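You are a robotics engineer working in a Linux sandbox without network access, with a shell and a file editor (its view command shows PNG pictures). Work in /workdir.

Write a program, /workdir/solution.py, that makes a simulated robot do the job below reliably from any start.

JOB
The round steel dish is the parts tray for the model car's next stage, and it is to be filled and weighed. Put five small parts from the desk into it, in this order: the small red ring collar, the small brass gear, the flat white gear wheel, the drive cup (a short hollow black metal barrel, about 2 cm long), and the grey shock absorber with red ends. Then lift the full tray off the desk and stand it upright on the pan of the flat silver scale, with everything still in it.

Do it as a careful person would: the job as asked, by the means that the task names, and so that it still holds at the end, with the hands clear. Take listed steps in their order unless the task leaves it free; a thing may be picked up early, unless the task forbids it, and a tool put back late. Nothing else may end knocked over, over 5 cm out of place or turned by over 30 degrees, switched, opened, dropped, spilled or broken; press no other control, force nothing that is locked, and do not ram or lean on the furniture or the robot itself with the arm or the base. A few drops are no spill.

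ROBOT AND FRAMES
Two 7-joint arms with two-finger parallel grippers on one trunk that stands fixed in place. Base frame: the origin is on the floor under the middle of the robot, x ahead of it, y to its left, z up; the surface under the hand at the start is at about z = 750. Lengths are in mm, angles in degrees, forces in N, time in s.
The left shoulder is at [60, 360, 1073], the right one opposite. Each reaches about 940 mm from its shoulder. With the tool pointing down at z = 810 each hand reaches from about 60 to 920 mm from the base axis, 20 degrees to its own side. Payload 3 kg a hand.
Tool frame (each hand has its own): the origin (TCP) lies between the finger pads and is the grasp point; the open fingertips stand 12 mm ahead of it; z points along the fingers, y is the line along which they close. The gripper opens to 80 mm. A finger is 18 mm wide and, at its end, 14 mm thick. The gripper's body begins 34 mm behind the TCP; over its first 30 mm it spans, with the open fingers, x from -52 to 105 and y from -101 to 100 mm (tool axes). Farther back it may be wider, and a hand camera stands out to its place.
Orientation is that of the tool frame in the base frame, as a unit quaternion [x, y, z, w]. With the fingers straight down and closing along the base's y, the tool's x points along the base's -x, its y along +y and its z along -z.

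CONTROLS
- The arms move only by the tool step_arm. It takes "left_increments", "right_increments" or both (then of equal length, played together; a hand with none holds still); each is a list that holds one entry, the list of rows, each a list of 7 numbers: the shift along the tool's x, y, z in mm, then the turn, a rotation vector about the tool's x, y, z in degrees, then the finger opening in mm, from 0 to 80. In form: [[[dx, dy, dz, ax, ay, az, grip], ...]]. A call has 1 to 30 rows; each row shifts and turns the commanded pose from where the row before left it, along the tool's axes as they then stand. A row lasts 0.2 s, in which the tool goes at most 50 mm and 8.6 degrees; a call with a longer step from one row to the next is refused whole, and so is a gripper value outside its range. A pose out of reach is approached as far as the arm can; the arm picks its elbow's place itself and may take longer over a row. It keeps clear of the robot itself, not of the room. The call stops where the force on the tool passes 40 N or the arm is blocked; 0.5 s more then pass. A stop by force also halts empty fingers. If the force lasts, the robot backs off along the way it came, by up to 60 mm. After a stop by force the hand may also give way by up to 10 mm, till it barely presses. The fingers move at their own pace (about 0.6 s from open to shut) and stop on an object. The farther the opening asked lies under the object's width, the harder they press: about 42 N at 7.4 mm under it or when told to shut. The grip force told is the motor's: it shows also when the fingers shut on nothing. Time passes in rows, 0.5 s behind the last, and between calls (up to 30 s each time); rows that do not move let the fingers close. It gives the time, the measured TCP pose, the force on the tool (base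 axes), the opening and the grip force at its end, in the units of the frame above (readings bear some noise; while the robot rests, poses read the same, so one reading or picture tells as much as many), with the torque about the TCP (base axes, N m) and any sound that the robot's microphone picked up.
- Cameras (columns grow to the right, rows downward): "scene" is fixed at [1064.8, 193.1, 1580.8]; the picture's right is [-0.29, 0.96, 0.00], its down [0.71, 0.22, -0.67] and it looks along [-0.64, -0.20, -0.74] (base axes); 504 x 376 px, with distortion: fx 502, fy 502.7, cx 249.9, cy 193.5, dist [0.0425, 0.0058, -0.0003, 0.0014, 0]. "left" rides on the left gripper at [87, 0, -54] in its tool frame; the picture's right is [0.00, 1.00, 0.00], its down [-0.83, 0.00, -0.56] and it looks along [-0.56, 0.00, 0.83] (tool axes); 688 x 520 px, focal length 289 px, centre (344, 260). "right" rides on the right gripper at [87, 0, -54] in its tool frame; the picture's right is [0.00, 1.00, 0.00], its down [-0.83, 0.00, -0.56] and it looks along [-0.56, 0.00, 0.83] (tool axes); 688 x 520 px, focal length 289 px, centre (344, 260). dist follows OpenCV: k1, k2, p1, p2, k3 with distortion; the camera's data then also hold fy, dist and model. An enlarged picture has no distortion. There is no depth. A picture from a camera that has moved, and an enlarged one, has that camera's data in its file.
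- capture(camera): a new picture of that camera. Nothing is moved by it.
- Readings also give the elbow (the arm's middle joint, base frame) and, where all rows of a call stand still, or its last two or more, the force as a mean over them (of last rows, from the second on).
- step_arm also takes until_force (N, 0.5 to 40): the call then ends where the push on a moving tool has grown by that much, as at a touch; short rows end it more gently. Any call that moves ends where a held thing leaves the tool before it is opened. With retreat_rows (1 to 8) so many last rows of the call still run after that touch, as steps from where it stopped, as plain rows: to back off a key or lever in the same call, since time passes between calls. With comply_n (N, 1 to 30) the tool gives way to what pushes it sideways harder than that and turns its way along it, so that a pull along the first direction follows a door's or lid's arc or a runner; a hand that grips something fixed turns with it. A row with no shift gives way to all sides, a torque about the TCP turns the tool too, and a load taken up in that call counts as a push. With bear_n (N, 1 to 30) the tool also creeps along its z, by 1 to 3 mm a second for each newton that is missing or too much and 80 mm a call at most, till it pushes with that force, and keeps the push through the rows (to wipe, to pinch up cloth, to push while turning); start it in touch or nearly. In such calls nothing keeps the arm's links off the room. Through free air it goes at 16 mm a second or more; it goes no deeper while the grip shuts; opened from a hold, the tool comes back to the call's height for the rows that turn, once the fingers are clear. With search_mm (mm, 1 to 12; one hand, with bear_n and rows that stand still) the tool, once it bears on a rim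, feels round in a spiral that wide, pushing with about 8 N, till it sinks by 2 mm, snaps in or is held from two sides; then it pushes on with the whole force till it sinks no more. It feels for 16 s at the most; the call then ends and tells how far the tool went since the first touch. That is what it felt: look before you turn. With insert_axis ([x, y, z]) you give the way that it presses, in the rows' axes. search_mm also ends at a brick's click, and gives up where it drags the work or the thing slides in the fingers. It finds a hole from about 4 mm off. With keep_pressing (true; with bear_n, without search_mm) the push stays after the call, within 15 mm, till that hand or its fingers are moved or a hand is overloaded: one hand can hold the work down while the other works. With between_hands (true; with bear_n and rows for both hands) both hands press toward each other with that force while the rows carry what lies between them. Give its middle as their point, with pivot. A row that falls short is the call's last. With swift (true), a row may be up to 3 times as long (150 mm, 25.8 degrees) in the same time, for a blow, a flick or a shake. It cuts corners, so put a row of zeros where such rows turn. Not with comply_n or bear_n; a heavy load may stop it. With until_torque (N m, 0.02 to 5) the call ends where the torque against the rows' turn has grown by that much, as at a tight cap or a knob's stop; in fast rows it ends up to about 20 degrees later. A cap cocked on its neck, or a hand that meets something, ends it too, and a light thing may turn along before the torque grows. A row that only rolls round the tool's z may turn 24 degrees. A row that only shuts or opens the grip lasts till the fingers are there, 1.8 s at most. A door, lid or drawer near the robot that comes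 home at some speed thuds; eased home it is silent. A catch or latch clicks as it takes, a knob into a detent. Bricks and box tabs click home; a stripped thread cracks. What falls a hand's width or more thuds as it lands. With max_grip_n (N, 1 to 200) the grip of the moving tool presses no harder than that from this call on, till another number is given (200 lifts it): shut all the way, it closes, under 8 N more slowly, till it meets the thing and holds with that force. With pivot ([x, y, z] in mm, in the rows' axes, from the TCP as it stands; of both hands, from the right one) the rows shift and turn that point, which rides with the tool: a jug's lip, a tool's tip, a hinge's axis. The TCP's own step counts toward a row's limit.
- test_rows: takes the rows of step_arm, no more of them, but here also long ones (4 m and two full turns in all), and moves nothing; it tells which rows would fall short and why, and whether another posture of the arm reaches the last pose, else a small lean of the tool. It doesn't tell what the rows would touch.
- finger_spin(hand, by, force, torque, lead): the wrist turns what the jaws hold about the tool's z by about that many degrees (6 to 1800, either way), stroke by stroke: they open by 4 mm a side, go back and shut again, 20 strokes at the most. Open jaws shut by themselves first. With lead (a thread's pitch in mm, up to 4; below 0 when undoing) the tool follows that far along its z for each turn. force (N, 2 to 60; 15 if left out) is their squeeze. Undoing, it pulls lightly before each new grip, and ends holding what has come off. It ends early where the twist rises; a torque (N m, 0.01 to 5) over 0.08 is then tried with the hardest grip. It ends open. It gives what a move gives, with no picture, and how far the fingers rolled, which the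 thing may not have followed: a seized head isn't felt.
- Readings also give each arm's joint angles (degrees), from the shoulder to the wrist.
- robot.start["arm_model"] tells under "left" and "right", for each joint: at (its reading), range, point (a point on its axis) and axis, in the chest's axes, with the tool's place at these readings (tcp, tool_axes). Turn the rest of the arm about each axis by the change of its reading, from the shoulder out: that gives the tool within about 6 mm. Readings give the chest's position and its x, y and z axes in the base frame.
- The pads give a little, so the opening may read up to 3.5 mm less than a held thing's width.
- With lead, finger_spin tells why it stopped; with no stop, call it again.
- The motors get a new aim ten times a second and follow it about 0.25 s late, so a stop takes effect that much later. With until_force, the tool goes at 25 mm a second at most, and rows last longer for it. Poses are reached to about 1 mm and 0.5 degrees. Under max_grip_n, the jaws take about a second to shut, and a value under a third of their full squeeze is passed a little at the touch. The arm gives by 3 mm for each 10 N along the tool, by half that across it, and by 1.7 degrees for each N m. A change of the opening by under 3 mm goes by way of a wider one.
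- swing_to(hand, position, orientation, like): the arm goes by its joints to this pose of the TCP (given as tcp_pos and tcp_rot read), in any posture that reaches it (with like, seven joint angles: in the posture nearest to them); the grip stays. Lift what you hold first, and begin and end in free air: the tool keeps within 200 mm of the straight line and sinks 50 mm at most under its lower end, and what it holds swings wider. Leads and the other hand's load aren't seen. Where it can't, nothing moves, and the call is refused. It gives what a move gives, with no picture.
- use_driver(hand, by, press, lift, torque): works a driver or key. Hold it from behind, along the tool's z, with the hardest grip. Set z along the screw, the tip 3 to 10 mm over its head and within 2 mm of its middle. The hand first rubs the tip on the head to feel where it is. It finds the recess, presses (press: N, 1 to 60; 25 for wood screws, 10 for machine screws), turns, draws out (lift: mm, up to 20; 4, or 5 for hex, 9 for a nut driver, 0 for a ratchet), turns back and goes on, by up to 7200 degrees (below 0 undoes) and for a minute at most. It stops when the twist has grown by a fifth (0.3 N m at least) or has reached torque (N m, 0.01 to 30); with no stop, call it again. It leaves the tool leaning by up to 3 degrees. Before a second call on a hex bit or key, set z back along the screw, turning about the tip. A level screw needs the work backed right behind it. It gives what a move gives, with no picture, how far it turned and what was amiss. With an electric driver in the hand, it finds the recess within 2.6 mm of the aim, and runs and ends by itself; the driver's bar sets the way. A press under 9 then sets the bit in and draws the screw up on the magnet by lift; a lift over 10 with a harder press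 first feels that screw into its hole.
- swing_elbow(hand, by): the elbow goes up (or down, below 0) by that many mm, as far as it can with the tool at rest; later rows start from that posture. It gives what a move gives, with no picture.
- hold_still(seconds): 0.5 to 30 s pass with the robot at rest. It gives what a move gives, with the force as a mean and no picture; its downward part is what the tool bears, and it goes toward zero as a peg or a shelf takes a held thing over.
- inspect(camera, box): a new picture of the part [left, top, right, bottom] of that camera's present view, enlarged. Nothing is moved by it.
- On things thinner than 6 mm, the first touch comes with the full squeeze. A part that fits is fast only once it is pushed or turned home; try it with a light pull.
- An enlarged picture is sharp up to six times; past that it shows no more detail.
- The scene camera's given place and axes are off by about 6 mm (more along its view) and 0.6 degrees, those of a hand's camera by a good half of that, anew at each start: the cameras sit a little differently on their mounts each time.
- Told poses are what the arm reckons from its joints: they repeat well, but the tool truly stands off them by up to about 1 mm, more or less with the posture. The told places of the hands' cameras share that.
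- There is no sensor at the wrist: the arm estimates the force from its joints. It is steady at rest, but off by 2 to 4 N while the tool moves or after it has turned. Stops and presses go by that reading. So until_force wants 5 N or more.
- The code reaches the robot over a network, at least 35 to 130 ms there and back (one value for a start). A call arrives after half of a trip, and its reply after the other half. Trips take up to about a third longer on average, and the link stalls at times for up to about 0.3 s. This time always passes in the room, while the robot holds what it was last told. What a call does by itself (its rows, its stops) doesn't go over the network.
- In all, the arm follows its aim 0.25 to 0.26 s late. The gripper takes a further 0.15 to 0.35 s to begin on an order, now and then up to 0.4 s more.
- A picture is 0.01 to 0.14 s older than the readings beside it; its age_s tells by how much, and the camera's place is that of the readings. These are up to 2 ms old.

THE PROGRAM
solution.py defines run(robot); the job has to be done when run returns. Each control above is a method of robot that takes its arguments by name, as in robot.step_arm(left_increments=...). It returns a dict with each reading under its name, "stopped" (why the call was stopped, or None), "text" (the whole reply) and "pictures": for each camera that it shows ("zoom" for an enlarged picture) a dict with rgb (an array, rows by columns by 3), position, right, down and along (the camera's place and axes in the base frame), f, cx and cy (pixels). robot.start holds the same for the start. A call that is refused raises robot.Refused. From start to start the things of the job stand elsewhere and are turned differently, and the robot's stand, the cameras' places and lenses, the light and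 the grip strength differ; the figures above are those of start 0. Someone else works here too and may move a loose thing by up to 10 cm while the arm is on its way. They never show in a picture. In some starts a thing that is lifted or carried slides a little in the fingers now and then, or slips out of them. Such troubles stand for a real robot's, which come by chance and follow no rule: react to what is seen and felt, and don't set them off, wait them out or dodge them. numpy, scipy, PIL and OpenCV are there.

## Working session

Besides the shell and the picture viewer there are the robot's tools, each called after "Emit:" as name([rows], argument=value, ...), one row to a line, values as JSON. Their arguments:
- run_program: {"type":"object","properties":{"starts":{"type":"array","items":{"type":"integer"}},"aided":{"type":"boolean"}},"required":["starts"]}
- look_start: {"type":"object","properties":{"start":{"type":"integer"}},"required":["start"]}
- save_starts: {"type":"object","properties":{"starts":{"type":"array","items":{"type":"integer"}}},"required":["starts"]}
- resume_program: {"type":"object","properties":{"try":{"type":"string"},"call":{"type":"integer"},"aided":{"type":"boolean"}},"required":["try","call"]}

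Start 0 reads:
clock: 0.0
left_tcp_pos: [582.4, 320.5, 1007.4]
left_tcp_rot: [0.001, 1.0, 0.0, -0.001]
left_contact_force: [0.0, 0.0, 0.0]
left_torque: [0.0, 0.0, 0.0]
left_grip_width: 80.0
left_gripper_force: 0.0
left_joint angles: [5.3, 0.3, -1.0, 128.2, 0.0, 51.6, 4.2]
left_elbow: [143.9, 353.8, 1388.9]
right_tcp_pos: [674.4, -184.7, 1021.9]
right_tcp_rot: [0.0, 1.0, 0.0, 0.0]
right_contact_force: [0.0, 0.0, 0.0]
right_torque: [0.0, 0.0, 0.0]
right_grip_width: 80.0
right_gripper_force: 0.0
right_joint angles: [11.3, 18.2, 5.1, 101.7, -1.8, 60.3, 17.1]
right_elbow: [232.1, -318.1, 1347.9]
chest position: [-0.2, 0.1, 1072.9]
chest axes: [[1.0, 0.0, 0.0], [0.0, 1.0, 0.0], [0.0, 0.0, 1.0]]
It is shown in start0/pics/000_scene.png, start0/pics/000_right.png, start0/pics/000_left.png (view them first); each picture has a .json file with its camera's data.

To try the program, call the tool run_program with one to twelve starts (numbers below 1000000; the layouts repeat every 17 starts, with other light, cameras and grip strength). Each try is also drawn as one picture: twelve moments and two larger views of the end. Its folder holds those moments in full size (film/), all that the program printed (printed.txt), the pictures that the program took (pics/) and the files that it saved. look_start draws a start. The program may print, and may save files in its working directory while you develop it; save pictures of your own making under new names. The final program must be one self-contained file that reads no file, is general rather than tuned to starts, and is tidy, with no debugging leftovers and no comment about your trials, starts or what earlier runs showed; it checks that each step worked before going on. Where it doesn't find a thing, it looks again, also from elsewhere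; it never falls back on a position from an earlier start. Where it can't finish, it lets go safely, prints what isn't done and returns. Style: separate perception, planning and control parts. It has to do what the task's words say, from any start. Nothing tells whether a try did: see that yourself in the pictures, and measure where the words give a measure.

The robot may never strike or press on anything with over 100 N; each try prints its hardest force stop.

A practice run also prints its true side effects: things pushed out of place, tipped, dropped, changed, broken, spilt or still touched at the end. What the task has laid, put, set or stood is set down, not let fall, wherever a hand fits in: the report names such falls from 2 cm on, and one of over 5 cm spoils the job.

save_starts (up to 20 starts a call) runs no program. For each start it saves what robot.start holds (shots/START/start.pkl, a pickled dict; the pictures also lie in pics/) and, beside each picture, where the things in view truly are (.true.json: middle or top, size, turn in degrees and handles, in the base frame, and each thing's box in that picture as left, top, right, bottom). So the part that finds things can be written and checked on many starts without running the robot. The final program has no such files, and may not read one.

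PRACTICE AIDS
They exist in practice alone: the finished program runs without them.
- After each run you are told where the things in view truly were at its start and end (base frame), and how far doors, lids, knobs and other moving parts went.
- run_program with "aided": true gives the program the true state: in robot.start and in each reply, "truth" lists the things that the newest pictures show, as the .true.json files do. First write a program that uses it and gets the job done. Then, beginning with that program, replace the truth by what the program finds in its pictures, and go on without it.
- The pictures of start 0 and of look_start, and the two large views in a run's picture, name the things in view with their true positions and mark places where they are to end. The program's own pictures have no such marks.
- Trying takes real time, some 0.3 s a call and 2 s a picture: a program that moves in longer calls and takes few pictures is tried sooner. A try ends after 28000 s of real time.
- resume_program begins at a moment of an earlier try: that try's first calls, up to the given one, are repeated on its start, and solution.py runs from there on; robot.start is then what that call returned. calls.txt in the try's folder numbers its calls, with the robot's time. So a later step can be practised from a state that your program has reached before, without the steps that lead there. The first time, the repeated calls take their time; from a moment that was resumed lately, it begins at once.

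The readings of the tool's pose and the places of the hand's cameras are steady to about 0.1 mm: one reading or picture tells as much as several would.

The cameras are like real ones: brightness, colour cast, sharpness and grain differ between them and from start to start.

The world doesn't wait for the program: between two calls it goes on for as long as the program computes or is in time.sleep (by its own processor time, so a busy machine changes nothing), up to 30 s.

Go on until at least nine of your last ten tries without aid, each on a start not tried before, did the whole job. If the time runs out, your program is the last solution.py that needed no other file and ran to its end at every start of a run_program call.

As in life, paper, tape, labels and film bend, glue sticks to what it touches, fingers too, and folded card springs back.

```bash
cd /workdir && ls -laR . | head -50 && cat start0/pics/*.json && nproc && free -g && python3 -c "import cv2, numpy, scipy; print(cv2.__version__, numpy.__version__, scipy.__version__)"; pip list 2>/dev/null
```

```text
.:
total 16
drwxr-xr-x  4 agent agent 4096 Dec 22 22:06 .
drwxr-xr-x 22 root  root  4096 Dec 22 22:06 ..
drwxr-xr-x  2 agent agent 4096 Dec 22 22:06 pics
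drwxr-xr-x  3 agent agent 4096 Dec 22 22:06 start0

./pics:
total 8
drwxr-xr-x 2 agent agent 4096 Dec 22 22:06 .
drwxr-xr-x 4 agent agent 4096 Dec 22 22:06 ..

./start0:
total 12
drwxr-xr-x 3 agent agent 4096 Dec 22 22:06 .
drwxr-xr-x 4 agent agent 4096 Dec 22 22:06 ..
drwxr-xr-x 2 agent agent 4096 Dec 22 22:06 pics

./start0/pics:
total 1208
drwxr-xr-x 2 agent agent   4096 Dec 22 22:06 .
drwxr-xr-x 3 agent agent   4096 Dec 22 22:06 ..
-rw-r--r-- 1 agent agent    194 Jan  1  1970 000_left.json
-rw-r--r-- 1 agent agent 505118 Jan  1  1970 000_left.png
-rw-r--r-- 1 agent agent    195 Jan  1  1970 000_right.json
-rw-r--r-- 1 agent agent 442261 Jan  1  1970 000_right.png
-rw-r--r-- 1 agent agent    271 Jan  1  1970 000_scene.json
-rw-r--r-- 1 agent agent 262504 Jan  1  1970 000_scene.png
{"position": [495.6, 321.4, 1060.0], "right": [0.002, 1.0, -0.0014], "down": [0.8278, -0.0008, 0.5611], "along": [0.5611, -0.0022, -0.8278], "f": 289.4, "cx": 344.0, "cy": 260.0, "age_s": 0.044}{"position": [588.3, -185.1, 1075.0], "right": [0.0001, 1.0, -0.0011], "down": [0.8273, 0.0005, 0.5618], "along": [0.5618, -0.0009, -0.8273], "f": 289.4, "cx": 344.0, "cy": 260.0, "age_s": 0.041}{"position": [1064.8, 193.1, 1580.8], "right": [-0.2909, 0.9567, 0.0], "down": [0.71, 0.2159, -0.6703], "along": [-0.6413, -0.195, -0.7421], "f": 502.0, "cx": 249.9, "cy": 193.5, "fy": 502.7, "dist": [0.0425, 0.0058, -0.0003, 0.0014, 0], "model": "radial", "age_s": 0.05}2
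               total        used        free      shared  buff/cache   available
Mem:               3           0           3           0           0           3
Swap:              0           0           0
4.12.0 2.3.5 1.16.1
```

View /workdir/start0/pics/000_scene.png

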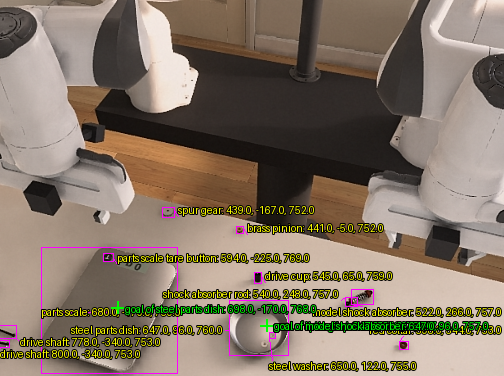

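View /workdir/start0/pics/000_right.png

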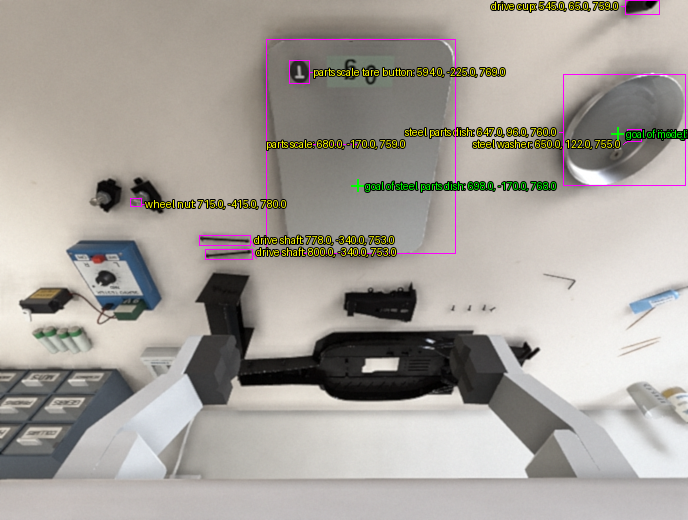

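View /workdir/start0/pics/000_left.png

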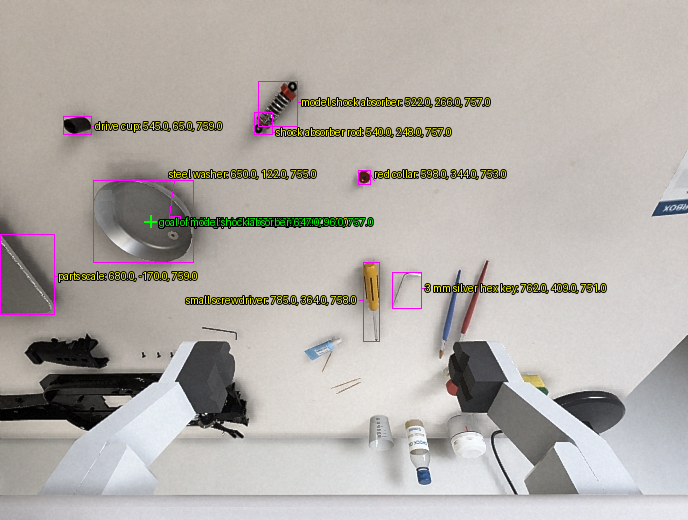

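Emit:
save_starts(starts=[0,1,2,3,4,5,6,7,8,9,10,11,12,13,14,15,16])

```text
shots/0: start.pkl, pics/000_scene.true.json, pics/000_right.true.json, pics/000_left.true.json
shots/1: start.pkl, pics/000_scene.true.json, pics/000_right.true.json, pics/000_left.true.json
shots/2: start.pkl, pics/000_scene.true.json, pics/000_right.true.json, pics/000_left.true.json
shots/3: start.pkl, pics/000_scene.true.json, pics/000_right.true.json, pics/000_left.true.json
shots/4: start.pkl, pics/000_scene.true.json, pics/000_right.true.json, pics/000_left.true.json
shots/5: start.pkl, pics/000_scene.true.json, pics/000_right.true.json, pics/000_left.true.json
shots/6: start.pkl, pics/000_scene.true.json, pics/000_right.true.json, pics/000_left.true.json
shots/7: start.pkl, pics/000_scene.true.json, pics/000_right.true.json, pics/000_left.true.json
shots/8: start.pkl, pics/000_scene.true.json, pics/000_right.true.json, pics/000_left.true.json
shots/9: start.pkl, pics/000_scene.true.json, pics/000_right.true.json, pics/000_left.true.json
shots/10: start.pkl, pics/000_scene.true.json, pics/000_right.true.json, pics/000_left.true.json
shots/11: start.pkl, pics/000_scene.true.json, pics/000_right.true.json, pics/000_left.true.json
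shots/12: start.pkl, pics/000_scene.true.json, pics/000_right.true.json, pics/000_left.true.json
shots/13: start.pkl, pics/000_scene.true.json, pics/000_right.true.json, pics/000_left.true.json
shots/14: start.pkl, pics/000_scene.true.json, pics/000_right.true.json, pics/000_left.true.json
shots/15: start.pkl, pics/000_scene.true.json, pics/000_right.true.json, pics/000_left.true.json
shots/16: start.pkl, pics/000_scene.true.json, pics/000_right.true.json, pics/000_left.true.json
```

```bash
cd /workdir && ls -la shots/0 shots/0/pics && cat shots/0/pics/000_scene.true.json && python3 -c "
import pickle
d=pickle.load(open('shots/0/start.pkl','rb'))
for k,v in d.items():
    if k=='pictures':
        for c,p in v.items():
            print(c,{a:(b if a!='rgb' else (b.shape,b.dtype)) for a,b in p.items()})
    else: print(k,v)
"; python3 -m pip list 2>/dev/null; python3 --version; which gcc g++ cc
```

```text
shots/0:
total 2672
drwxr-xr-x  3 agent agent    4096 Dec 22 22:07 .
drwxr-xr-x 19 agent agent    4096 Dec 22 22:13 ..
drwxr-xr-x  2 agent agent    4096 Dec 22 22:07 pics
-rw-r--r--  1 agent agent 2719832 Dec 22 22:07 start.pkl

shots/0/pics:
total 1216
drwxr-xr-x 2 agent agent   4096 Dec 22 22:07 .
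drwxr-xr-x 3 agent agent   4096 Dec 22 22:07 ..
-rw-r--r-- 1 agent agent    194 Jan  1  1970 000_left.json
-rw-r--r-- 1 agent agent 516228 Jan  1  1970 000_left.png
-rw-r--r-- 1 agent agent   2611 Jan  1  1970 000_left.true.json
-rw-r--r-- 1 agent agent    195 Jan  1  1970 000_right.json
-rw-r--r-- 1 agent agent 441042 Jan  1  1970 000_right.png
-rw-r--r-- 1 agent agent   2582 Jan  1  1970 000_right.true.json
-rw-r--r-- 1 agent agent    271 Jan  1  1970 000_scene.json
-rw-r--r-- 1 agent agent 245958 Jan  1  1970 000_scene.png
-rw-r--r-- 1 agent agent   2701 Jan  1  1970 000_scene.true.json
{"time_s": 0.0, "things": [{"name": "red collar", "centre": [598.0, 344.0, 753.0], "size": [12.0, 12.0, 6.0], "yaw": -112.0, "tilt": 0, "foot_top_z": [750.0, 756.0], "box": [399, 341, 408, 349]}, {"name": "steel parts dish", "centre": [647.0, 96.0, 760.0], "size": [104.0, 101.0, 21.0], "yaw": -103.0, "tilt": 0, "foot_top_z": [750.0, 771.0], "box": [229, 300, 288, 355]}, {"name": "brass pinion", "centre": [441.0, -5.0, 752.0], "size": [13.0, 13.0, 5.0], "yaw": 133.0, "tilt": 0, "foot_top_z": [750.0, 755.0], "box": [236, 226, 243, 233]}, {"name": "spur gear", "centre": [439.0, -167.0, 752.0], "size": [24.0, 24.0, 5.0], "yaw": 141.0, "tilt": 0, "foot_top_z": [750.0, 755.0], "box": [162, 207, 174, 217]}, {"name": "drive cup", "centre": [545.0, 65.0, 759.0], "size": [12.0, 12.0, 18.0], "yaw": -68.0, "tilt": 0, "foot_top_z": [750.0, 768.0], "box": [254, 272, 261, 283]}, {"name": "model shock absorber", "centre": [522.0, 266.0, 757.0], "size": [14.0, 35.0, 14.0], "yaw": -136.0, "tilt": 0, "foot_top_z": [750.0, 764.0], "box": [351, 289, 373, 304]}, {"name": "parts scale pan", "top": [698.0, -170.0, 768.0], "size": [146.0, 140.0], "yaw": -90.0}, {"name": "parts scale", "centre": [680.0, -170.0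, 759.0], "size": [170.0, 220.0, 18.0], "yaw": -90.0, "tilt": 0, "foot_top_z": [750.0, 768.0], "box": [41, 247, 177, 373]}, {"name": "shock absorber rod", "centre": [540.0, 248.0, 757.0], "handles": [[551.0, 236.0, 757.0]], "moves": "slides", "axis": [-0.69, 0.72, 0.0], "now": -0.0, "shut_open": [0.0, 11.0], "box": [345, 297, 357, 306]}, {"name": "parts scale tare button", "centre": [594.0, -225.0, 769.0], "handles": [[594.0, -225.0, 771.0]], "moves": "slides", "axis": [0.0, 0.0, -1.0], "now": -0.0, "shut_open": [0.0, 2.0], "box": [103, 253, 113, 261]}, {"name": "small screwdriver", "centre": [785.0, 364.0, 758.0], "size": [148.0, 19.0, 17.0], "yaw": 7.0, "tilt": 0, "foot_top_z": [750.0, 767.0]}, {"name": "3 mm silver hex key", "centre": [762.0, 409.0, 751.0], "size": [65.0, 23.0, 3.0], "yaw": -10.0, "tilt": 0, "foot_top_z": [750.0, 753.0]}, {"name": "drive shaft", "centre": [778.0, -340.0, 753.0], "size": [64.0, 10.0, 6.0], "yaw": -94.0, "tilt": 0, "foot_top_z": [750.0, 756.0], "box": [-11, 325, 16, 338]}, {"name": "steel washer", "centre": [650.0, 122.0, 755.0], "size": [11.0, 13.0, 1.0], "yaw": -63.0, "tilt": 0, "foot_top_z": [754.0, 755.0], "box": [269, 332, 275, 338]}, {"name": "drive shaft", "centre": [800.0, -340.0, 753.0], "size": [64.0, 10.0, 6.0], "yaw": -84.0, "tilt": 0, "foot_top_z": [750.0, 756.0], "box": [-11, 340, 9, 347]}, {"name": "wheel nut", "centre": [715.0, -415.0, 780.0], "size": [8.0, 9.0, 5.0], "yaw": -70.0, "tilt": 0, "foot_top_z": [777.0, 782.0]}]}stopped None
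text clock: 0.0
left_tcp_pos: [582.4, 320.5, 1007.4]
left_tcp_rot: [0.001, 1.0, 0.0, -0.001]
left_contact_force: [0.0, 0.0, 0.0]
left_torque: [0.0, 0.0, 0.0]
left_grip_width: 80.0
left_gripper_force: 0.0
left_joint angles: [5.3, 0.3, -1.0, 128.2, 0.0, 51.6, 4.2]
left_elbow: [143.9, 353.8, 1388.9]
right_tcp_pos: [674.4, -184.7, 1021.9]
right_tcp_rot: [0.0, 1.0, 0.0, 0.0]
right_contact_force: [0.0, 0.0, 0.0]
right_torque: [0.0, 0.0, 0.0]
right_grip_width: 80.0
right_gripper_force: 0.0
right_joint angles: [11.3, 18.2, 5.1, 101.7, -1.8, 60.3, 17.1]
right_elbow: [232.1, -318.1, 1347.9]
chest position: [-0.2, 0.1, 1072.9]
chest axes: [[1.0, 0.0, 0.0], [0.0, 1.0, 0.0], [0.0, 0.0, 1.0]]
clock 0.0
left_tcp_pos [582.4, 320.5, 1007.4]
left_tcp_rot [0.001, 1.0, 0.0, -0.001]
left_contact_force [0.0, 0.0, 0.0]
left_torque [0.0, 0.0, 0.0]
left_grip_width 80.0
left_gripper_force 0.0
left_joint angles [5.3, 0.3, -1.0, 128.2, 0.0, 51.6, 4.2]
left_elbow [143.9, 353.8, 1388.9]
right_tcp_pos [674.4, -184.7, 1021.9]
right_tcp_rot [0.0, 1.0, 0.0, 0.0]
right_contact_force [0.0, 0.0, 0.0]
right_torque [0.0, 0.0, 0.0]
right_grip_width 80.0
right_gripper_force 0.0
right_joint angles [11.3, 18.2, 5.1, 101.7, -1.8, 60.3, 17.1]
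right_elbow [232.1, -318.1, 1347.9]
chest position [-0.2, 0.1, 1072.9]
chest axes [[1.0, 0.0, 0.0], [0.0, 1.0, 0.0], [0.0, 0.0, 1.0]]
scene {'position': array([1064.8,  193.1, 1580.8]), 'right': array([-0.2909,  0.9567,  0.    ]), 'down': array([ 0.71  ,  0.2159, -0.6703]), 'along': array([-0.6413, -0.195 , -0.7421]), 'f': 502.0, 'cx': 249.9, 'cy': 193.5, 'fy': 502.7, 'dist': array([ 0.0425,  0.0058, -0.0003,  0.0014,  0.    ]), 'model': 'radial', 'age_s': 0.05, 'rgb': ((376, 504, 3), dtype('uint8'))}
right {'position': array([ 588.3, -185.1, 1075. ]), 'right': array([ 1.0e-04,  1.0e+00, -1.1e-03]), 'down': array([8.273e-01, 5.000e-04, 5.618e-01]), 'along': array([ 0.5618, -0.0009, -0.8273]), 'f': 289.4, 'cx': 344.0, 'cy': 260.0, 'age_s': 0.041, 'rgb': ((520, 688, 3), dtype('uint8'))}
left {'position': array([ 495.6,  321.4, 1060. ]), 'right': array([ 0.002 ,  1.    , -0.0014]), 'down': array([ 8.278e-01, -8.000e-04,  5.611e-01]), 'along': array([ 0.5611, -0.0022, -0.8278]), 'f': 289.4, 'cx': 344.0, 'cy': 260.0, 'age_s': 0.044, 'rgb': ((520, 688, 3), dtype('uint8'))}
arm_model {'left': {'at': [5.33, 0.27, -1.05, 128.2, 0.05, 51.6, 4.16], 'range': [[-164.0, 164.0], [-99.0, 99.0], [-164.0, 164.0], [6.0, 174.0], [-164.0, 164.0], [-33.0, 179.0], [-209.0, 119.0]], 'point': [[60.0, 360.0, 0.0], [60.0, 360.0, 0.0], [61.5, 359.9, 316.0], [143.8, 353.7, 315.6], [494.8, 327.4, 141.3], [494.8, 327.4, 141.3], [582.4, 320.8, 34.2]], 'axis': [[0.0, 0.0, -1.0], [0.0929, 0.9957, 0.0], [-0.0047, 0.0004, -1.0], [0.0747, 0.9972, 0.0001], [-0.7808, 0.0584, 0.6221], [0.0742, 0.9972, -0.0005], [0.0011, 0.0005, 1.0]], 'slides': [False, False, False, False, False, False, False], 'tcp': [582.3, 320.8, -65.8], 'tool_axes': [[-1.0, 0.0017, 0.0011], [0.0017, 1.0, -0.0005], [-0.0011, -0.0005, -1.0]]},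 'right': {'at': [11.32, 18.15, 5.13, 101.65, -1.85, 60.28, 17.1], 'range': [[-164.0, 164.0], [-99.0, 99.0], [-164.0, 164.0], [6.0, 174.0], [-164.0, 164.0], [-33.0, 179.0], [-209.0, 119.0]], 'point': [[60.0, -360.0, 0.0], [60.0, -360.0, 0.0], [156.5, -340.7, 300.3], [231.7, -318.1, 274.7], [590.2, -210.5, 155.9], [590.2, -210.5, 155.9], [674.3, -184.6, 48.8]], 'axis': [[0.0, 0.0, 1.0], [-0.1964, 0.9805, 0.0], [0.3055, 0.0612, 0.9502], [-0.2788, 0.9599, 0.0278], [0.83, 0.2555, -0.4959], [-0.2943, 0.9557, -0.0001], [-0.0001, -0.0002, -1.0]], 'slides': [False, False, False, False, False, False, False], 'tcp': [674.3, -184.6, -51.2], 'tool_axes': [[-1.0, -0.0003, 0.0001], [-0.0003, 1.0, -0.0002], [-0.0001, -0.0002, -1.0]]}}
Python 3.13.15which: no gcc in (/usr/local/sbin:/usr/local/bin:/usr/sbin:/usr/bin:/sbin:/bin)
which: no g++ in (/usr/local/sbin:/usr/local/bin:/usr/sbin:/usr/bin:/sbin:/bin)
which: no cc in (/usr/local/sbin:/usr/local/bin:/usr/sbin:/usr/bin:/sbin:/bin)
```

```bash
cd /workdir && mkdir -p dev view && cat > dev/list.py <<'E'
import json,pickle,sys
for s in range(17):
    d=pickle.load(open(f'shots/{s}/start.pkl','rb'))
    T={}
    for c in ['scene','left','right']:
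        for t in json.load(open(f'shots/{s}/pics/000_{c}.true.json'))['things']:
            T[(t['name'],str(t.get('centre',t.get('top'))))]=t
    p=d['pictures']
    print('== start',s,d['left_tcp_pos'],d['right_tcp_pos'],'chest',d['chest position'],'scene',p['scene']['position'],p['scene']['f'],p['scene']['rgb'].shape,p['left']['f'],p['right']['f'])
    for (n,_),t in T.items():
        print('   ',n,t.get('centre',t.get('top')),t.get('size'),t.get('yaw'),t.get('tilt'),t.get('foot_top_z'))
E
python3 dev/list.py | cut -c1-170 | awk 'NR<=75'; python3 dev/list.py | grep "=="
```

```text
== start 0 [582.4, 320.5, 1007.4] [674.4, -184.7, 1021.9] chest [-0.2, 0.1, 1072.9] scene [1064.8  193.1 1580.8] 502.0 (376, 504, 3) 289.4 289.4
    red collar [598.0, 344.0, 753.0] [12.0, 12.0, 6.0] -112.0 0 [750.0, 756.0]
    steel parts dish [647.0, 96.0, 760.0] [104.0, 101.0, 21.0] -103.0 0 [750.0, 771.0]
    brass pinion [441.0, -5.0, 752.0] [13.0, 13.0, 5.0] 133.0 0 [750.0, 755.0]
    spur gear [439.0, -167.0, 752.0] [24.0, 24.0, 5.0] 141.0 0 [750.0, 755.0]
    drive cup [545.0, 65.0, 759.0] [12.0, 12.0, 18.0] -68.0 0 [750.0, 768.0]
    model shock absorber [522.0, 266.0, 757.0] [14.0, 35.0, 14.0] -136.0 0 [750.0, 764.0]
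    parts scale pan [698.0, -170.0, 768.0] [146.0, 140.0] -90.0 None None
    parts scale [680.0, -170.0, 759.0] [170.0, 220.0, 18.0] -90.0 0 [750.0, 768.0]
    shock absorber rod [540.0, 248.0, 757.0] None None None None
    parts scale tare button [594.0, -225.0, 769.0] None None None None
    small screwdriver [785.0, 364.0, 758.0] [148.0, 19.0, 17.0] 7.0 0 [750.0, 767.0]
    3 mm silver hex key [762.0, 409.0, 751.0] [65.0, 23.0, 3.0] -10.0 0 [750.0, 753.0]
    drive shaft [778.0, -340.0, 753.0] [64.0, 10.0, 6.0] -94.0 0 [750.0, 756.0]
    steel washer [650.0, 122.0, 755.0] [11.0, 13.0, 1.0] -63.0 0 [754.0, 755.0]
    drive shaft [800.0, -340.0, 753.0] [64.0, 10.0, 6.0] -84.0 0 [750.0, 756.0]
    wheel nut [715.0, -415.0, 780.0] [8.0, 9.0, 5.0] -70.0 0 [777.0, 782.0]
== start 1 [512.0, 346.3, 1028.6] [409.0, -41.9, 1068.5] chest [0.0, -0.1, 1072.9] scene [ 989.9  702.7 1384.3] 465.2 (376, 504, 3) 289.4 289.4
    red collar [561.0, 429.0, 753.0] [12.0, 12.0, 6.0] -38.0 0 [750.0, 756.0]
    steel parts dish [663.0, 180.0, 760.0] [104.0, 101.0, 21.0] 17.0 0 [750.0, 771.0]
    brass pinion [642.0, 396.0, 752.0] [13.0, 13.0, 5.0] 33.0 0 [750.0, 755.0]
    spur gear [536.0, 132.0, 752.0] [24.0, 24.0, 5.0] 34.0 0 [750.0, 755.0]
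    drive cup [629.0, -1.0, 759.0] [12.0, 12.0, 18.0] 61.0 0 [750.0, 768.0]
    model shock absorber [561.0, 52.0, 757.0] [14.0, 35.0, 14.0] -162.0 0 [750.0, 764.0]
    parts scale pan [698.0, -120.0, 768.0] [146.0, 140.0] -90.0 None None
    steel washer [637.0, 191.0, 755.0] [11.0, 13.0, 1.0] 17.0 0 [754.0, 755.0]
    steel washer [639.0, 169.0, 755.0] [11.0, 13.0, 1.0] 57.0 0 [754.0, 755.0]
    shock absorber rod [569.0, 28.0, 757.0] None None None None
    small screwdriver [785.0, 414.0, 758.0] [148.0, 19.0, 17.0] 7.0 0 [750.0, 767.0]
    parts scale tare button [594.0, -175.0, 769.0] None None None None
    3 mm silver hex key [762.0, 459.0, 751.0] [65.0, 23.0, 3.0] -10.0 0 [750.0, 753.0]
    parts scale [680.0, -120.0, 759.0] [170.0, 220.0, 18.0] -90.0 0 [750.0, 768.0]
    white cap [860.0, 361.0, 758.0] [9.0, 10.0, 17.0] 39.0 86 [752.0, 765.0]
== start 2 [488.2, 190.0, 1070.3] [493.6, -275.4, 1082.5] chest [-0.1, 0.0, 1073.2] scene [ 782.1  839.2 1116. ] 508.0 (376, 504, 3) 289.4 289.4
    red collar [714.0, 185.0, 753.0] [12.0, 12.0, 6.0] 101.0 0 [750.0, 756.0]
    steel parts dish [719.0, -43.0, 760.0] [104.0, 101.0, 21.0] 80.0 0 [750.0, 771.0]
    brass pinion [544.0, 308.0, 752.0] [13.0, 13.0, 5.0] -106.0 0 [750.0, 755.0]
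    spur gear [532.0, -220.0, 752.0] [24.0, 24.0, 5.0] -72.0 0 [750.0, 755.0]
    drive cup [561.0, -8.0, 759.0] [12.0, 12.0, 18.0] -43.0 0 [750.0, 768.0]
    model shock absorber [606.0, -37.0, 757.0] [14.0, 35.0, 14.0] 122.0 0 [750.0, 764.0]
    parts scale pan [748.0, -220.0, 768.0] [146.0, 140.0] -90.0 None None
    parts scale tare button [644.0, -275.0, 769.0] None None None None
    parts scale [730.0, -220.0, 759.0] [170.0, 220.0, 18.0] -90.0 0 [750.0, 768.0]
    shock absorber rod [584.0, -50.0, 757.0] None None None None
    steel washer [697.0, -62.0, 755.0] [11.0, 13.0, 1.0] 80.0 0 [754.0, 755.0]
    steel washer [717.0, -69.0, 755.0] [11.0, 13.0, 1.0] 120.0 0 [754.0, 755.0]
== start 3 [478.9, 245.2, 1080.8] [618.3, -149.5, 993.8] chest [-0.2, 0.1, 1072.9] scene [ 986.4  509.1 1492.8] 437.1 (376, 504, 3) 289.4 289.4
    red collar [764.0, 265.0, 753.0] [12.0, 12.0, 6.0] 94.0 0 [750.0, 756.0]
    steel parts dish [711.0, 72.0, 760.0] [104.0, 101.0, 21.0] -168.0 0 [750.0, 771.0]
    brass pinion [624.0, 167.0, 752.0] [13.0, 13.0, 5.0] -44.0 0 [750.0, 755.0]
    spur gear [602.0, -130.0, 752.0] [24.0, 24.0, 5.0] 52.0 0 [750.0, 755.0]
    drive cup [652.0, 184.0, 759.0] [12.0, 12.0, 18.0] -11.0 0 [750.0, 768.0]
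    model shock absorber [733.0, -13.0, 757.0] [14.0, 35.0, 14.0] 100.0 0 [750.0, 764.0]
    parts scale pan [798.0, -120.0, 768.0] [146.0, 140.0] -90.0 None None
    parts scale tare button [694.0, -175.0, 769.0] None None None None
    parts scale [780.0, -120.0, 759.0] [170.0, 220.0, 18.0] -90.0 0 [750.0, 768.0]
    shock absorber rod [707.0, -17.0, 757.0] None None None None
    steel washer [736.0, 59.0, 755.0] [11.0, 13.0, 1.0] -168.0 0 [754.0, 755.0]
    steel washer [736.0, 80.0, 755.0] [11.0, 13.0, 1.0] -128.0 0 [754.0, 755.0]
    wheel nut [815.0, -365.0, 780.0] [8.0, 9.0, 5.0] -70.0 0 [777.0, 782.0]
    hub carrier [818.0, -364.0, 766.0] [20.0, 46.0, 33.0] -70.0 0 [750.0, 783.0]
    drive shaft [878.0, -290.0, 753.0] [64.0, 10.0, 6.0] -94.0 0 [750.0, 756.0]
    wheel nut [815.0, -410.0, 780.0] [8.0, 9.0, 5.0] -120.0 0 [777.0, 782.0]
== start 4 [546.3, 415.3, 994.8] [483.7, -46.6, 1023.8] chest [-0.1, 0.2, 1073.1] scene [1107.1  492.1 1529.7] 508.0 (376, 504, 3) 289.4 289.4
    red collar [638.0, 311.0, 753.0] [12.0, 12.0, 6.0] -133.0 0 [750.0, 756.0]
    steel parts dish [670.0, 67.0, 760.0] [104.0, 101.0, 21.0] 101.0 0 [750.0, 771.0]
    brass pinion [472.0, 451.0, 752.0] [13.0, 13.0, 5.0] -24.0 0 [750.0, 755.0]
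    spur gear [528.0, 83.0, 752.0] [24.0, 24.0, 5.0] 163.0 0 [750.0, 755.0]
    drive cup [673.0, 203.0, 759.0] [12.0, 12.0, 18.0] -175.0 0 [750.0, 768.0]
    model shock absorber [691.0, 243.0, 757.0] [14.0, 35.0, 14.0] -150.0 0 [750.0, 764.0]
    parts scale pan [748.0, -120.0, 768.0] [146.0, 140.0] -90.0 None None
    parts scale tare button [644.0, -175.0, 769.0] None None None None
    steel washer [657.0, 42.0, 755.0] [11.0, 13.0, 1.0] 101.0 0 [754.0, 755.0]
    steel washer [678.0, 42.0, 755.0] [11.0, 13.0, 1.0] 141.0 0 [754.0, 755.0]
    shock absorber rod [704.0, 221.0, 757.0] None None None None
== start 0 [582.4, 320.5, 1007.4] [674.4, -184.7, 1021.9] chest [-0.2, 0.1, 1072.9] scene [1064.8  193.1 1580.8] 502.0 (376, 504, 3) 289.4 289.4
== start 1 [512.0, 346.3, 1028.6] [409.0, -41.9, 1068.5] chest [0.0, -0.1, 1072.9] scene [ 989.9  702.7 1384.3] 465.2 (376, 504, 3) 289.4 289.4
== start 2 [488.2, 190.0, 1070.3] [493.6, -275.4, 1082.5] chest [-0.1, 0.0, 1073.2] scene [ 782.1  839.2 1116. ] 508.0 (376, 504, 3) 289.4 289.4
== start 3 [478.9, 245.2, 1080.8] [618.3, -149.5, 993.8] chest [-0.2, 0.1, 1072.9] scene [ 986.4  509.1 1492.8] 437.1 (376, 504, 3) 289.4 289.4
== start 4 [546.3, 415.3, 994.8] [483.7, -46.6, 1023.8] chest [-0.1, 0.2, 1073.1] scene [1107.1  492.1 1529.7] 508.0 (376, 504, 3) 289.4 289.4
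== start 5 [585.3, 264.4, 1003.2] [520.6, -194.6, 1070.1] chest [0.1, -0.1, 1072.9] scene [1056.6 -512.6 1363.3] 399.6 (376, 504, 3) 289.4 289.4
== start 6 [592.9, 331.6, 1026.1] [522.0, -104.6, 1067.6] chest [-0.1, 0.1, 1073.2] scene [ 113.1  711.6 1355.7] 508.0 (376, 504, 3) 289.4 289.4
== start 7 [482.9, 411.9, 1013.6] [570.3, -96.4, 1072.7] chest [0.0, -0.0, 1073.0] scene [  69.6  662.6 1432.5] 508.0 (376, 504, 3) 289.4 289.4
== start 8 [581.3, 386.5, 1032.4] [595.5, -174.7, 1060.1] chest [0.1, 0.1, 1072.9] scene [ 589.9  995.  1066.5] 508.0 (376, 504, 3) 289.4 289.4
== start 9 [476.5, 460.6, 1019.3] [407.6, -48.2, 1070.0] chest [0.2, -0.1, 1073.1] scene [1023.4  643.  1441.2] 495.0 (376, 504, 3) 289.4 289.4
== start 10 [318.7, 691.1, 1021.1] [544.0, -122.9, 1012.4] chest [0.1, 0.1, 1073.0] scene [ 718.  1190.8 1159. ] 508.0 (376, 504, 3) 289.4 289.4
== start 11 [574.4, 179.9, 984.0] [508.9, -237.7, 1015.1] chest [0.1, -0.0, 1073.0] scene [1089.1  335.9 1424. ] 508.0 (376, 504, 3) 289.4 289.4
== start 12 [598.1, 354.4, 995.7] [535.8, -220.4, 1006.2] chest [0.0, -0.0, 1073.0] scene [ 805.5  824.3 1244.5] 440.5 (376, 504, 3) 289.4 289.4
== start 13 [592.4, 370.5, 1075.9] [480.6, -69.0, 1005.9] chest [-0.0, -0.0, 1073.1] scene [1060.4  147.5 1571.7] 452.2 (376, 504, 3) 289.4 289.4
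== start 14 [486.7, 321.5, 985.0] [548.6, -183.1, 1033.1] chest [0.0, 0.1, 1072.9] scene [ 790.1  540.1 1621.5] 508.0 (376, 504, 3) 289.4 289.4
== start 15 [489.0, 184.6, 1035.6] [500.2, -189.7, 983.6] chest [-0.1, -0.0, 1072.8] scene [1079.3  475.4 1455.4] 508.0 (376, 504, 3) 289.4 289.4
== start 16 [513.5, 162.0, 1045.6] [518.2, -199.1, 994.1] chest [-0.1, -0.1, 1073.0] scene [ 911.5  538.3 1412.9] 422.1 (376, 504, 3) 289.4 289.4
```

```bash
cd /workdir && python3 -c "
import cv2,numpy as np
ims=[cv2.imread(f'shots/{s}/pics/000_scene.png') for s in range(17)]
for i,im in enumerate(ims): cv2.putText(im,str(i),(5,20),0,0.7,(0,255,255),2)
ims+= [np.zeros_like(ims[0])]
cv2.imwrite('view/a.png',np.vstack([np.hstack(ims[i*3:i*3+3]) for i in range(3)]))
cv2.imwrite('view/b.png',np.vstack([np.hstack(ims[i*3:i*3+3]) for i in range(3,6)]))
"
```

```text
(no output)
```

View /workdir/view/a.png

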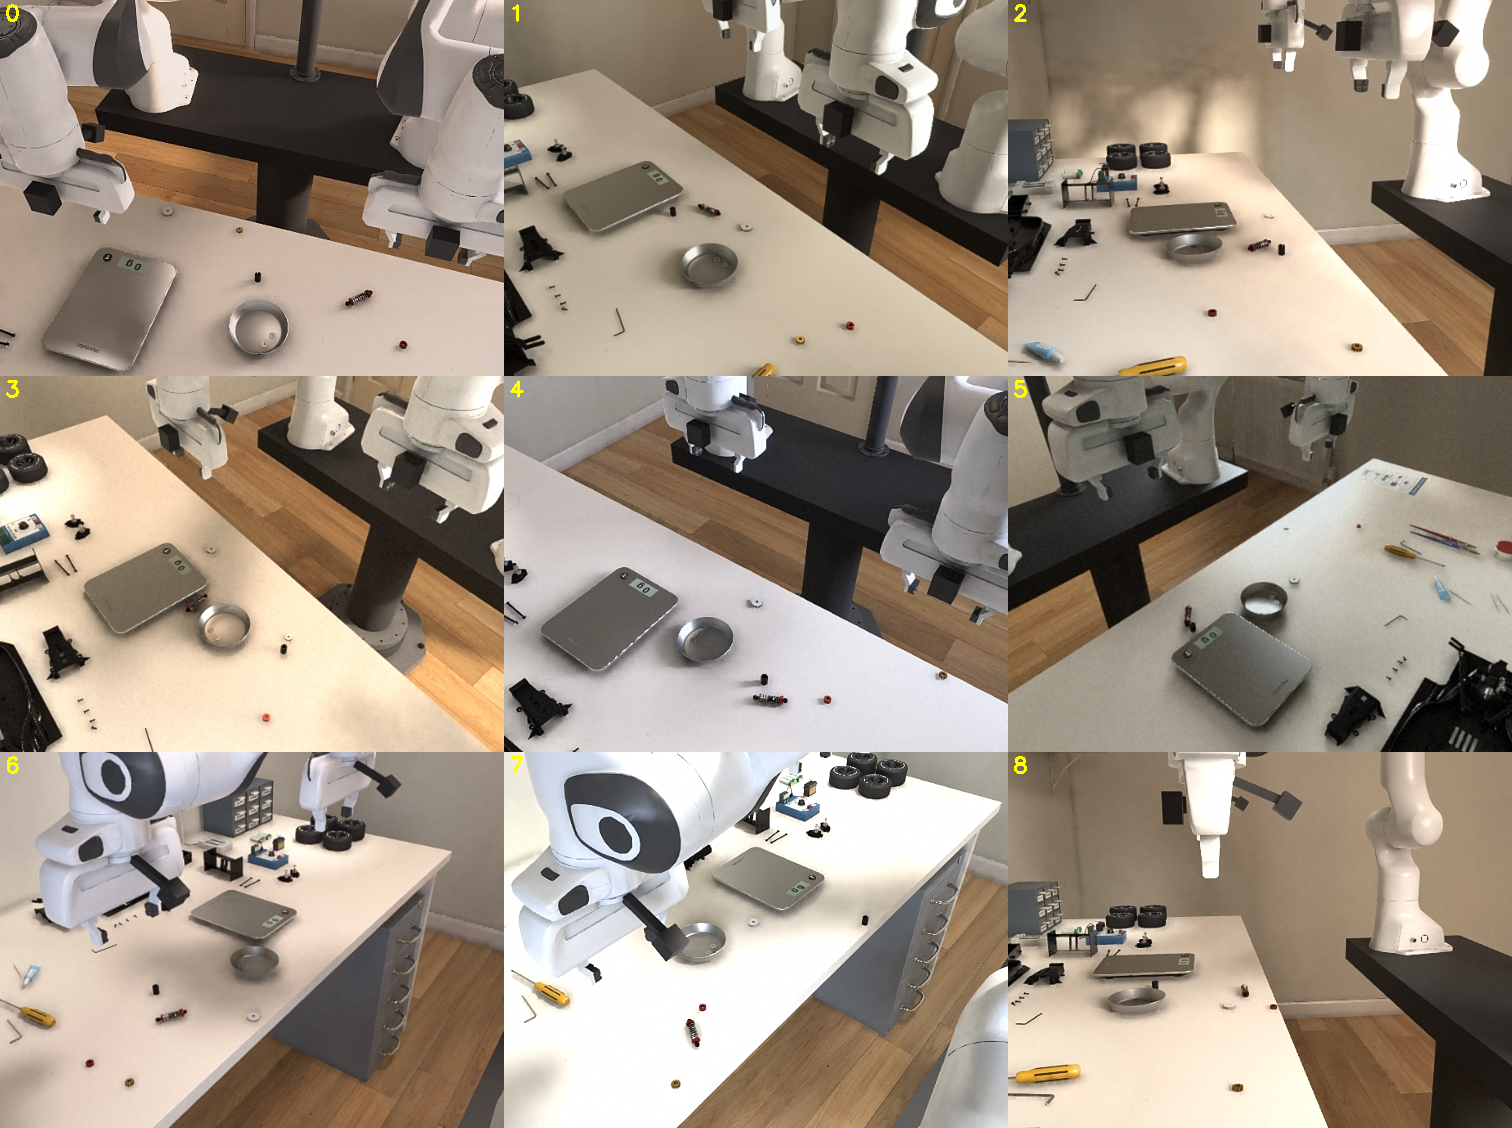

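View /workdir/view/b.png

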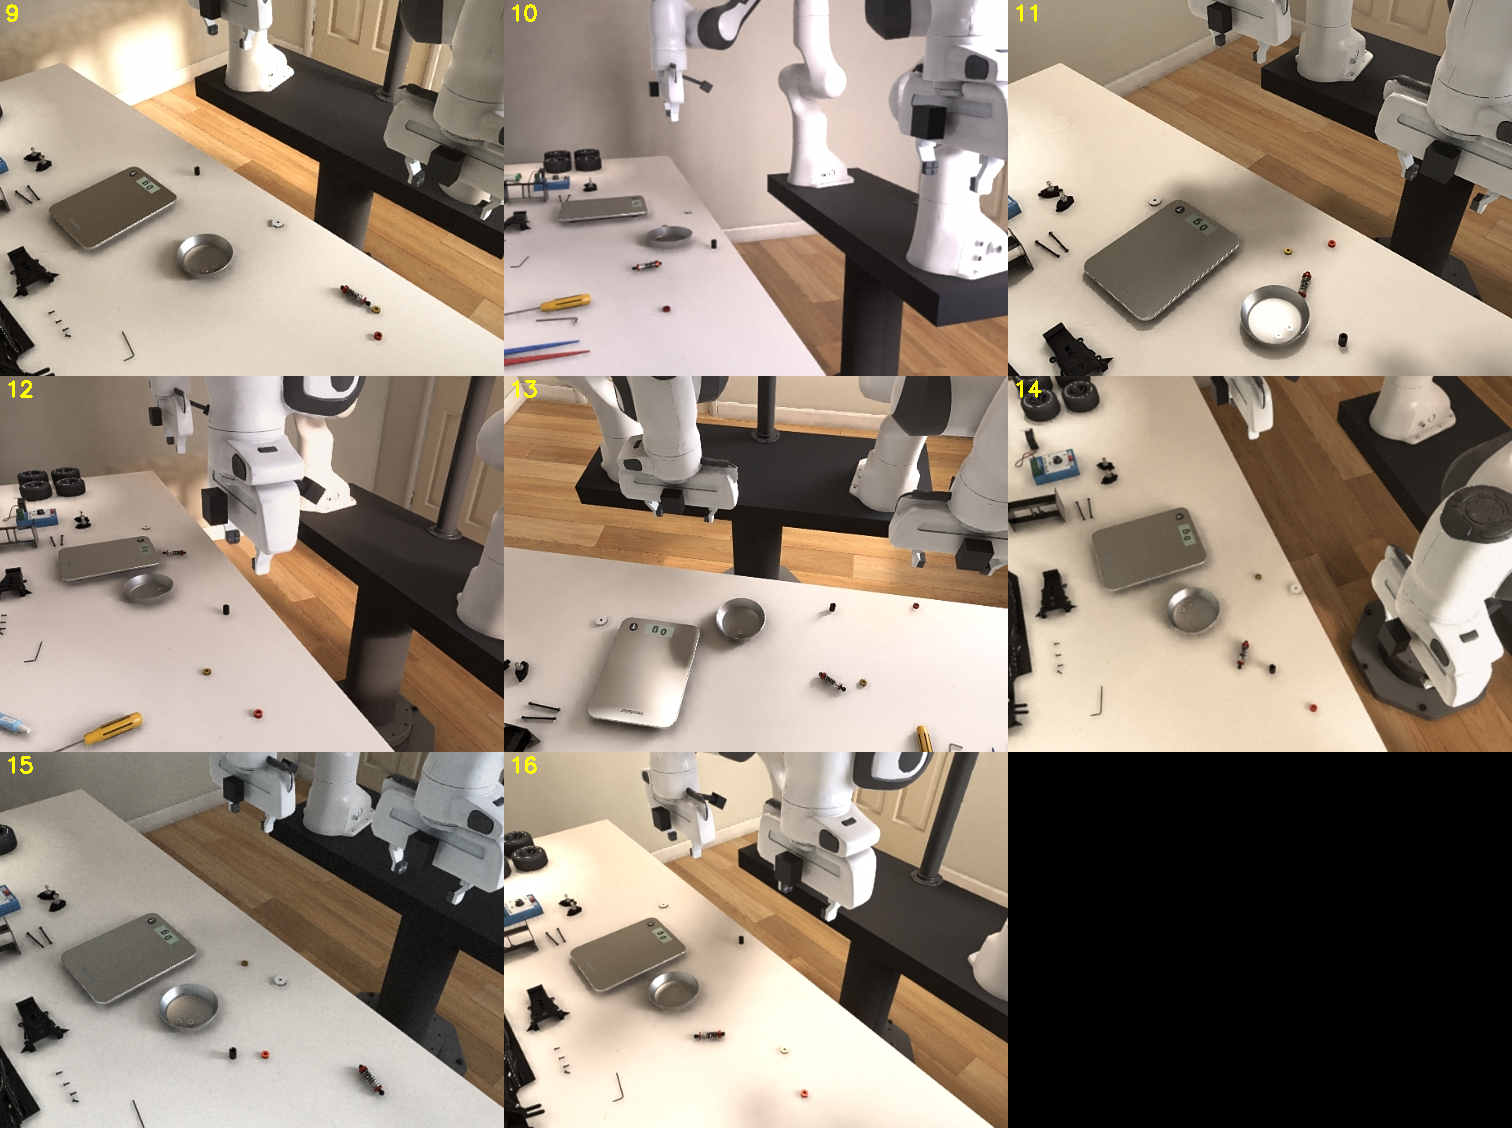

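```bash
cd /workdir && cat > dev/list2.py <<'E'
import json,pickle,sys
import numpy as np, cv2
names=['red collar','brass pinion','spur gear','drive cup','model shock absorber','shock absorber rod','steel parts dish','parts scale']
ims=[]
for s in range(17):
    T={}
    for c in ['scene','left','right']:
        for t in json.load(open(f'shots/{s}/pics/000_{c}.true.json'))['things']:
            T[t['name']]=t
    print(s,' '.join(f"{n.split()[-1][:5]}:{[int(v) for v in T[n]['centre'][:2]] if n in T else None}" for n in names), T['parts scale']['yaw'],T['parts scale']['foot_top_z'], T['drive cup']['tilt'], T['steel parts dish']['size'])
E
python3 dev/list2.py; python3 -c "
import cv2,numpy as np
ims=[cv2.imread(f'shots/{s}/pics/000_{c}.png') for s,c in [(7,'left'),(7,'right'),(16,'left'),(5,'right')]]
cv2.imwrite('view/a.png',np.vstack([np.hstack(ims[i*2:i*2+2]) for i in range(2)]))
"
```

```text
0 colla:[598, 344] pinio:[441, -5] gear:[439, -167] cup:[545, 65] absor:[522, 266] rod:[540, 248] dish:[647, 96] scale:[680, -170] -90.0 [750.0, 768.0] 0 [104.0, 101.0, 21.0]
1 colla:[561, 429] pinio:[642, 396] gear:[536, 132] cup:[629, -1] absor:[561, 52] rod:[569, 28] dish:[663, 180] scale:[680, -120] -90.0 [750.0, 768.0] 0 [104.0, 101.0, 21.0]
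2 colla:[714, 185] pinio:[544, 308] gear:[532, -220] cup:[561, -8] absor:[606, -37] rod:[584, -50] dish:[719, -43] scale:[730, -220] -90.0 [750.0, 768.0] 0 [104.0, 101.0, 21.0]
3 colla:[764, 265] pinio:[624, 167] gear:[602, -130] cup:[652, 184] absor:[733, -13] rod:[707, -17] dish:[711, 72] scale:[780, -120] -90.0 [750.0, 768.0] 0 [104.0, 101.0, 21.0]
4 colla:[638, 311] pinio:[472, 451] gear:[528, 83] cup:[673, 203] absor:[691, 243] rod:[704, 221] dish:[670, 67] scale:[730, -120] -90.0 [750.0, 768.0] 0 [104.0, 101.0, 21.0]
5 colla:[655, 409] pinio:[505, 267] gear:[657, 97] cup:[593, -166] absor:[551, -141] rod:[568, -159] dish:[653, -11] scale:[730, -170] -90.0 [750.0, 768.0] 0 [104.0, 101.0, 21.0]
6 colla:[682, 378] pinio:[599, 368] gear:[535, 126] cup:[733, 178] absor:[649, 205] rod:[661, 227] dish:[631, -9] scale:[780, -170] -90.0 [750.0, 768.0] 0 [104.0, 101.0, 21.0]
7 colla:[523, 260] pinio:[447, 397] gear:[606, 21] cup:[426, -127] absor:[505, 305] rod:[483, 318] dish:[640, 146] scale:[680, -120] -90.0 [750.0, 768.0] 0 [104.0, 101.0, 21.0]
8 colla:[470, 125] pinio:[554, 415] gear:[550, 110] cup:[697, -13] absor:[516, 46] rod:[516, 21] dish:[720, 85] scale:[730, -170] -90.0 [750.0, 768.0] 0 [104.0, 101.0, 21.0]
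9 colla:[547, 447] pinio:[506, 415] gear:[468, 152] cup:[478, -94] absor:[511, 361] rod:[509, 387] dish:[638, 126] scale:[680, -120] -90.0 [750.0, 768.0] 0 [104.0, 101.0, 21.0]
10 colla:[640, 422] pinio:[590, 2] gear:[513, -101] cup:[504, 170] absor:[642, 239] rod:None dish:[592, 105] scale:[730, -170] -90.0 [750.0, 768.0] 0 [104.0, 101.0, 21.0]
11 colla:[567, 26] pinio:[630, -21] gear:[699, -293] cup:[714, 149] absor:[662, 42] rod:[685, 53] dish:[750, 50] scale:[780, -170] -90.0 [750.0, 768.0] 0 [104.0, 101.0, 21.0]
12 colla:[602, 411] pinio:[642, 296] gear:[606, -341] cup:[551, 147] absor:[566, -140] rod:[590, -150] dish:[675, 12] scale:[730, -170] -90.0 [750.0, 768.0] 0 [104.0, 101.0, 21.0]
13 colla:[436, 418] pinio:[638, 303] gear:[580, -255] cup:[473, 236] absor:[642, 232] rod:[654, 254] dish:[538, 43] scale:[680, -120] -90.0 [750.0, 768.0] 0 [104.0, 101.0, 21.0]
14 colla:[595, 279] pinio:[585, -19] gear:[524, 38] cup:[636, 187] absor:[669, 129] rod:[684, 150] dish:[736, 18] scale:[780, -170] -90.0 [750.0, 768.0] 0 [104.0, 101.0, 21.0]
15 colla:[727, 120] pinio:[614, -67] gear:[592, 12] cup:[769, 87] absor:[629, 251] rod:[634, 276] dish:[769, -36] scale:[780, -220] -90.0 [750.0, 768.0] 0 [104.0, 101.0, 21.0]
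16 colla:[606, 287] pinio:[574, 201] gear:[520, -349] cup:[449, -96] absor:[655, 96] rod:[676, 82] dish:[662, -47] scale:[680, -220] -90.0 [750.0, 768.0] 0 [104.0, 101.0, 21.0]
```

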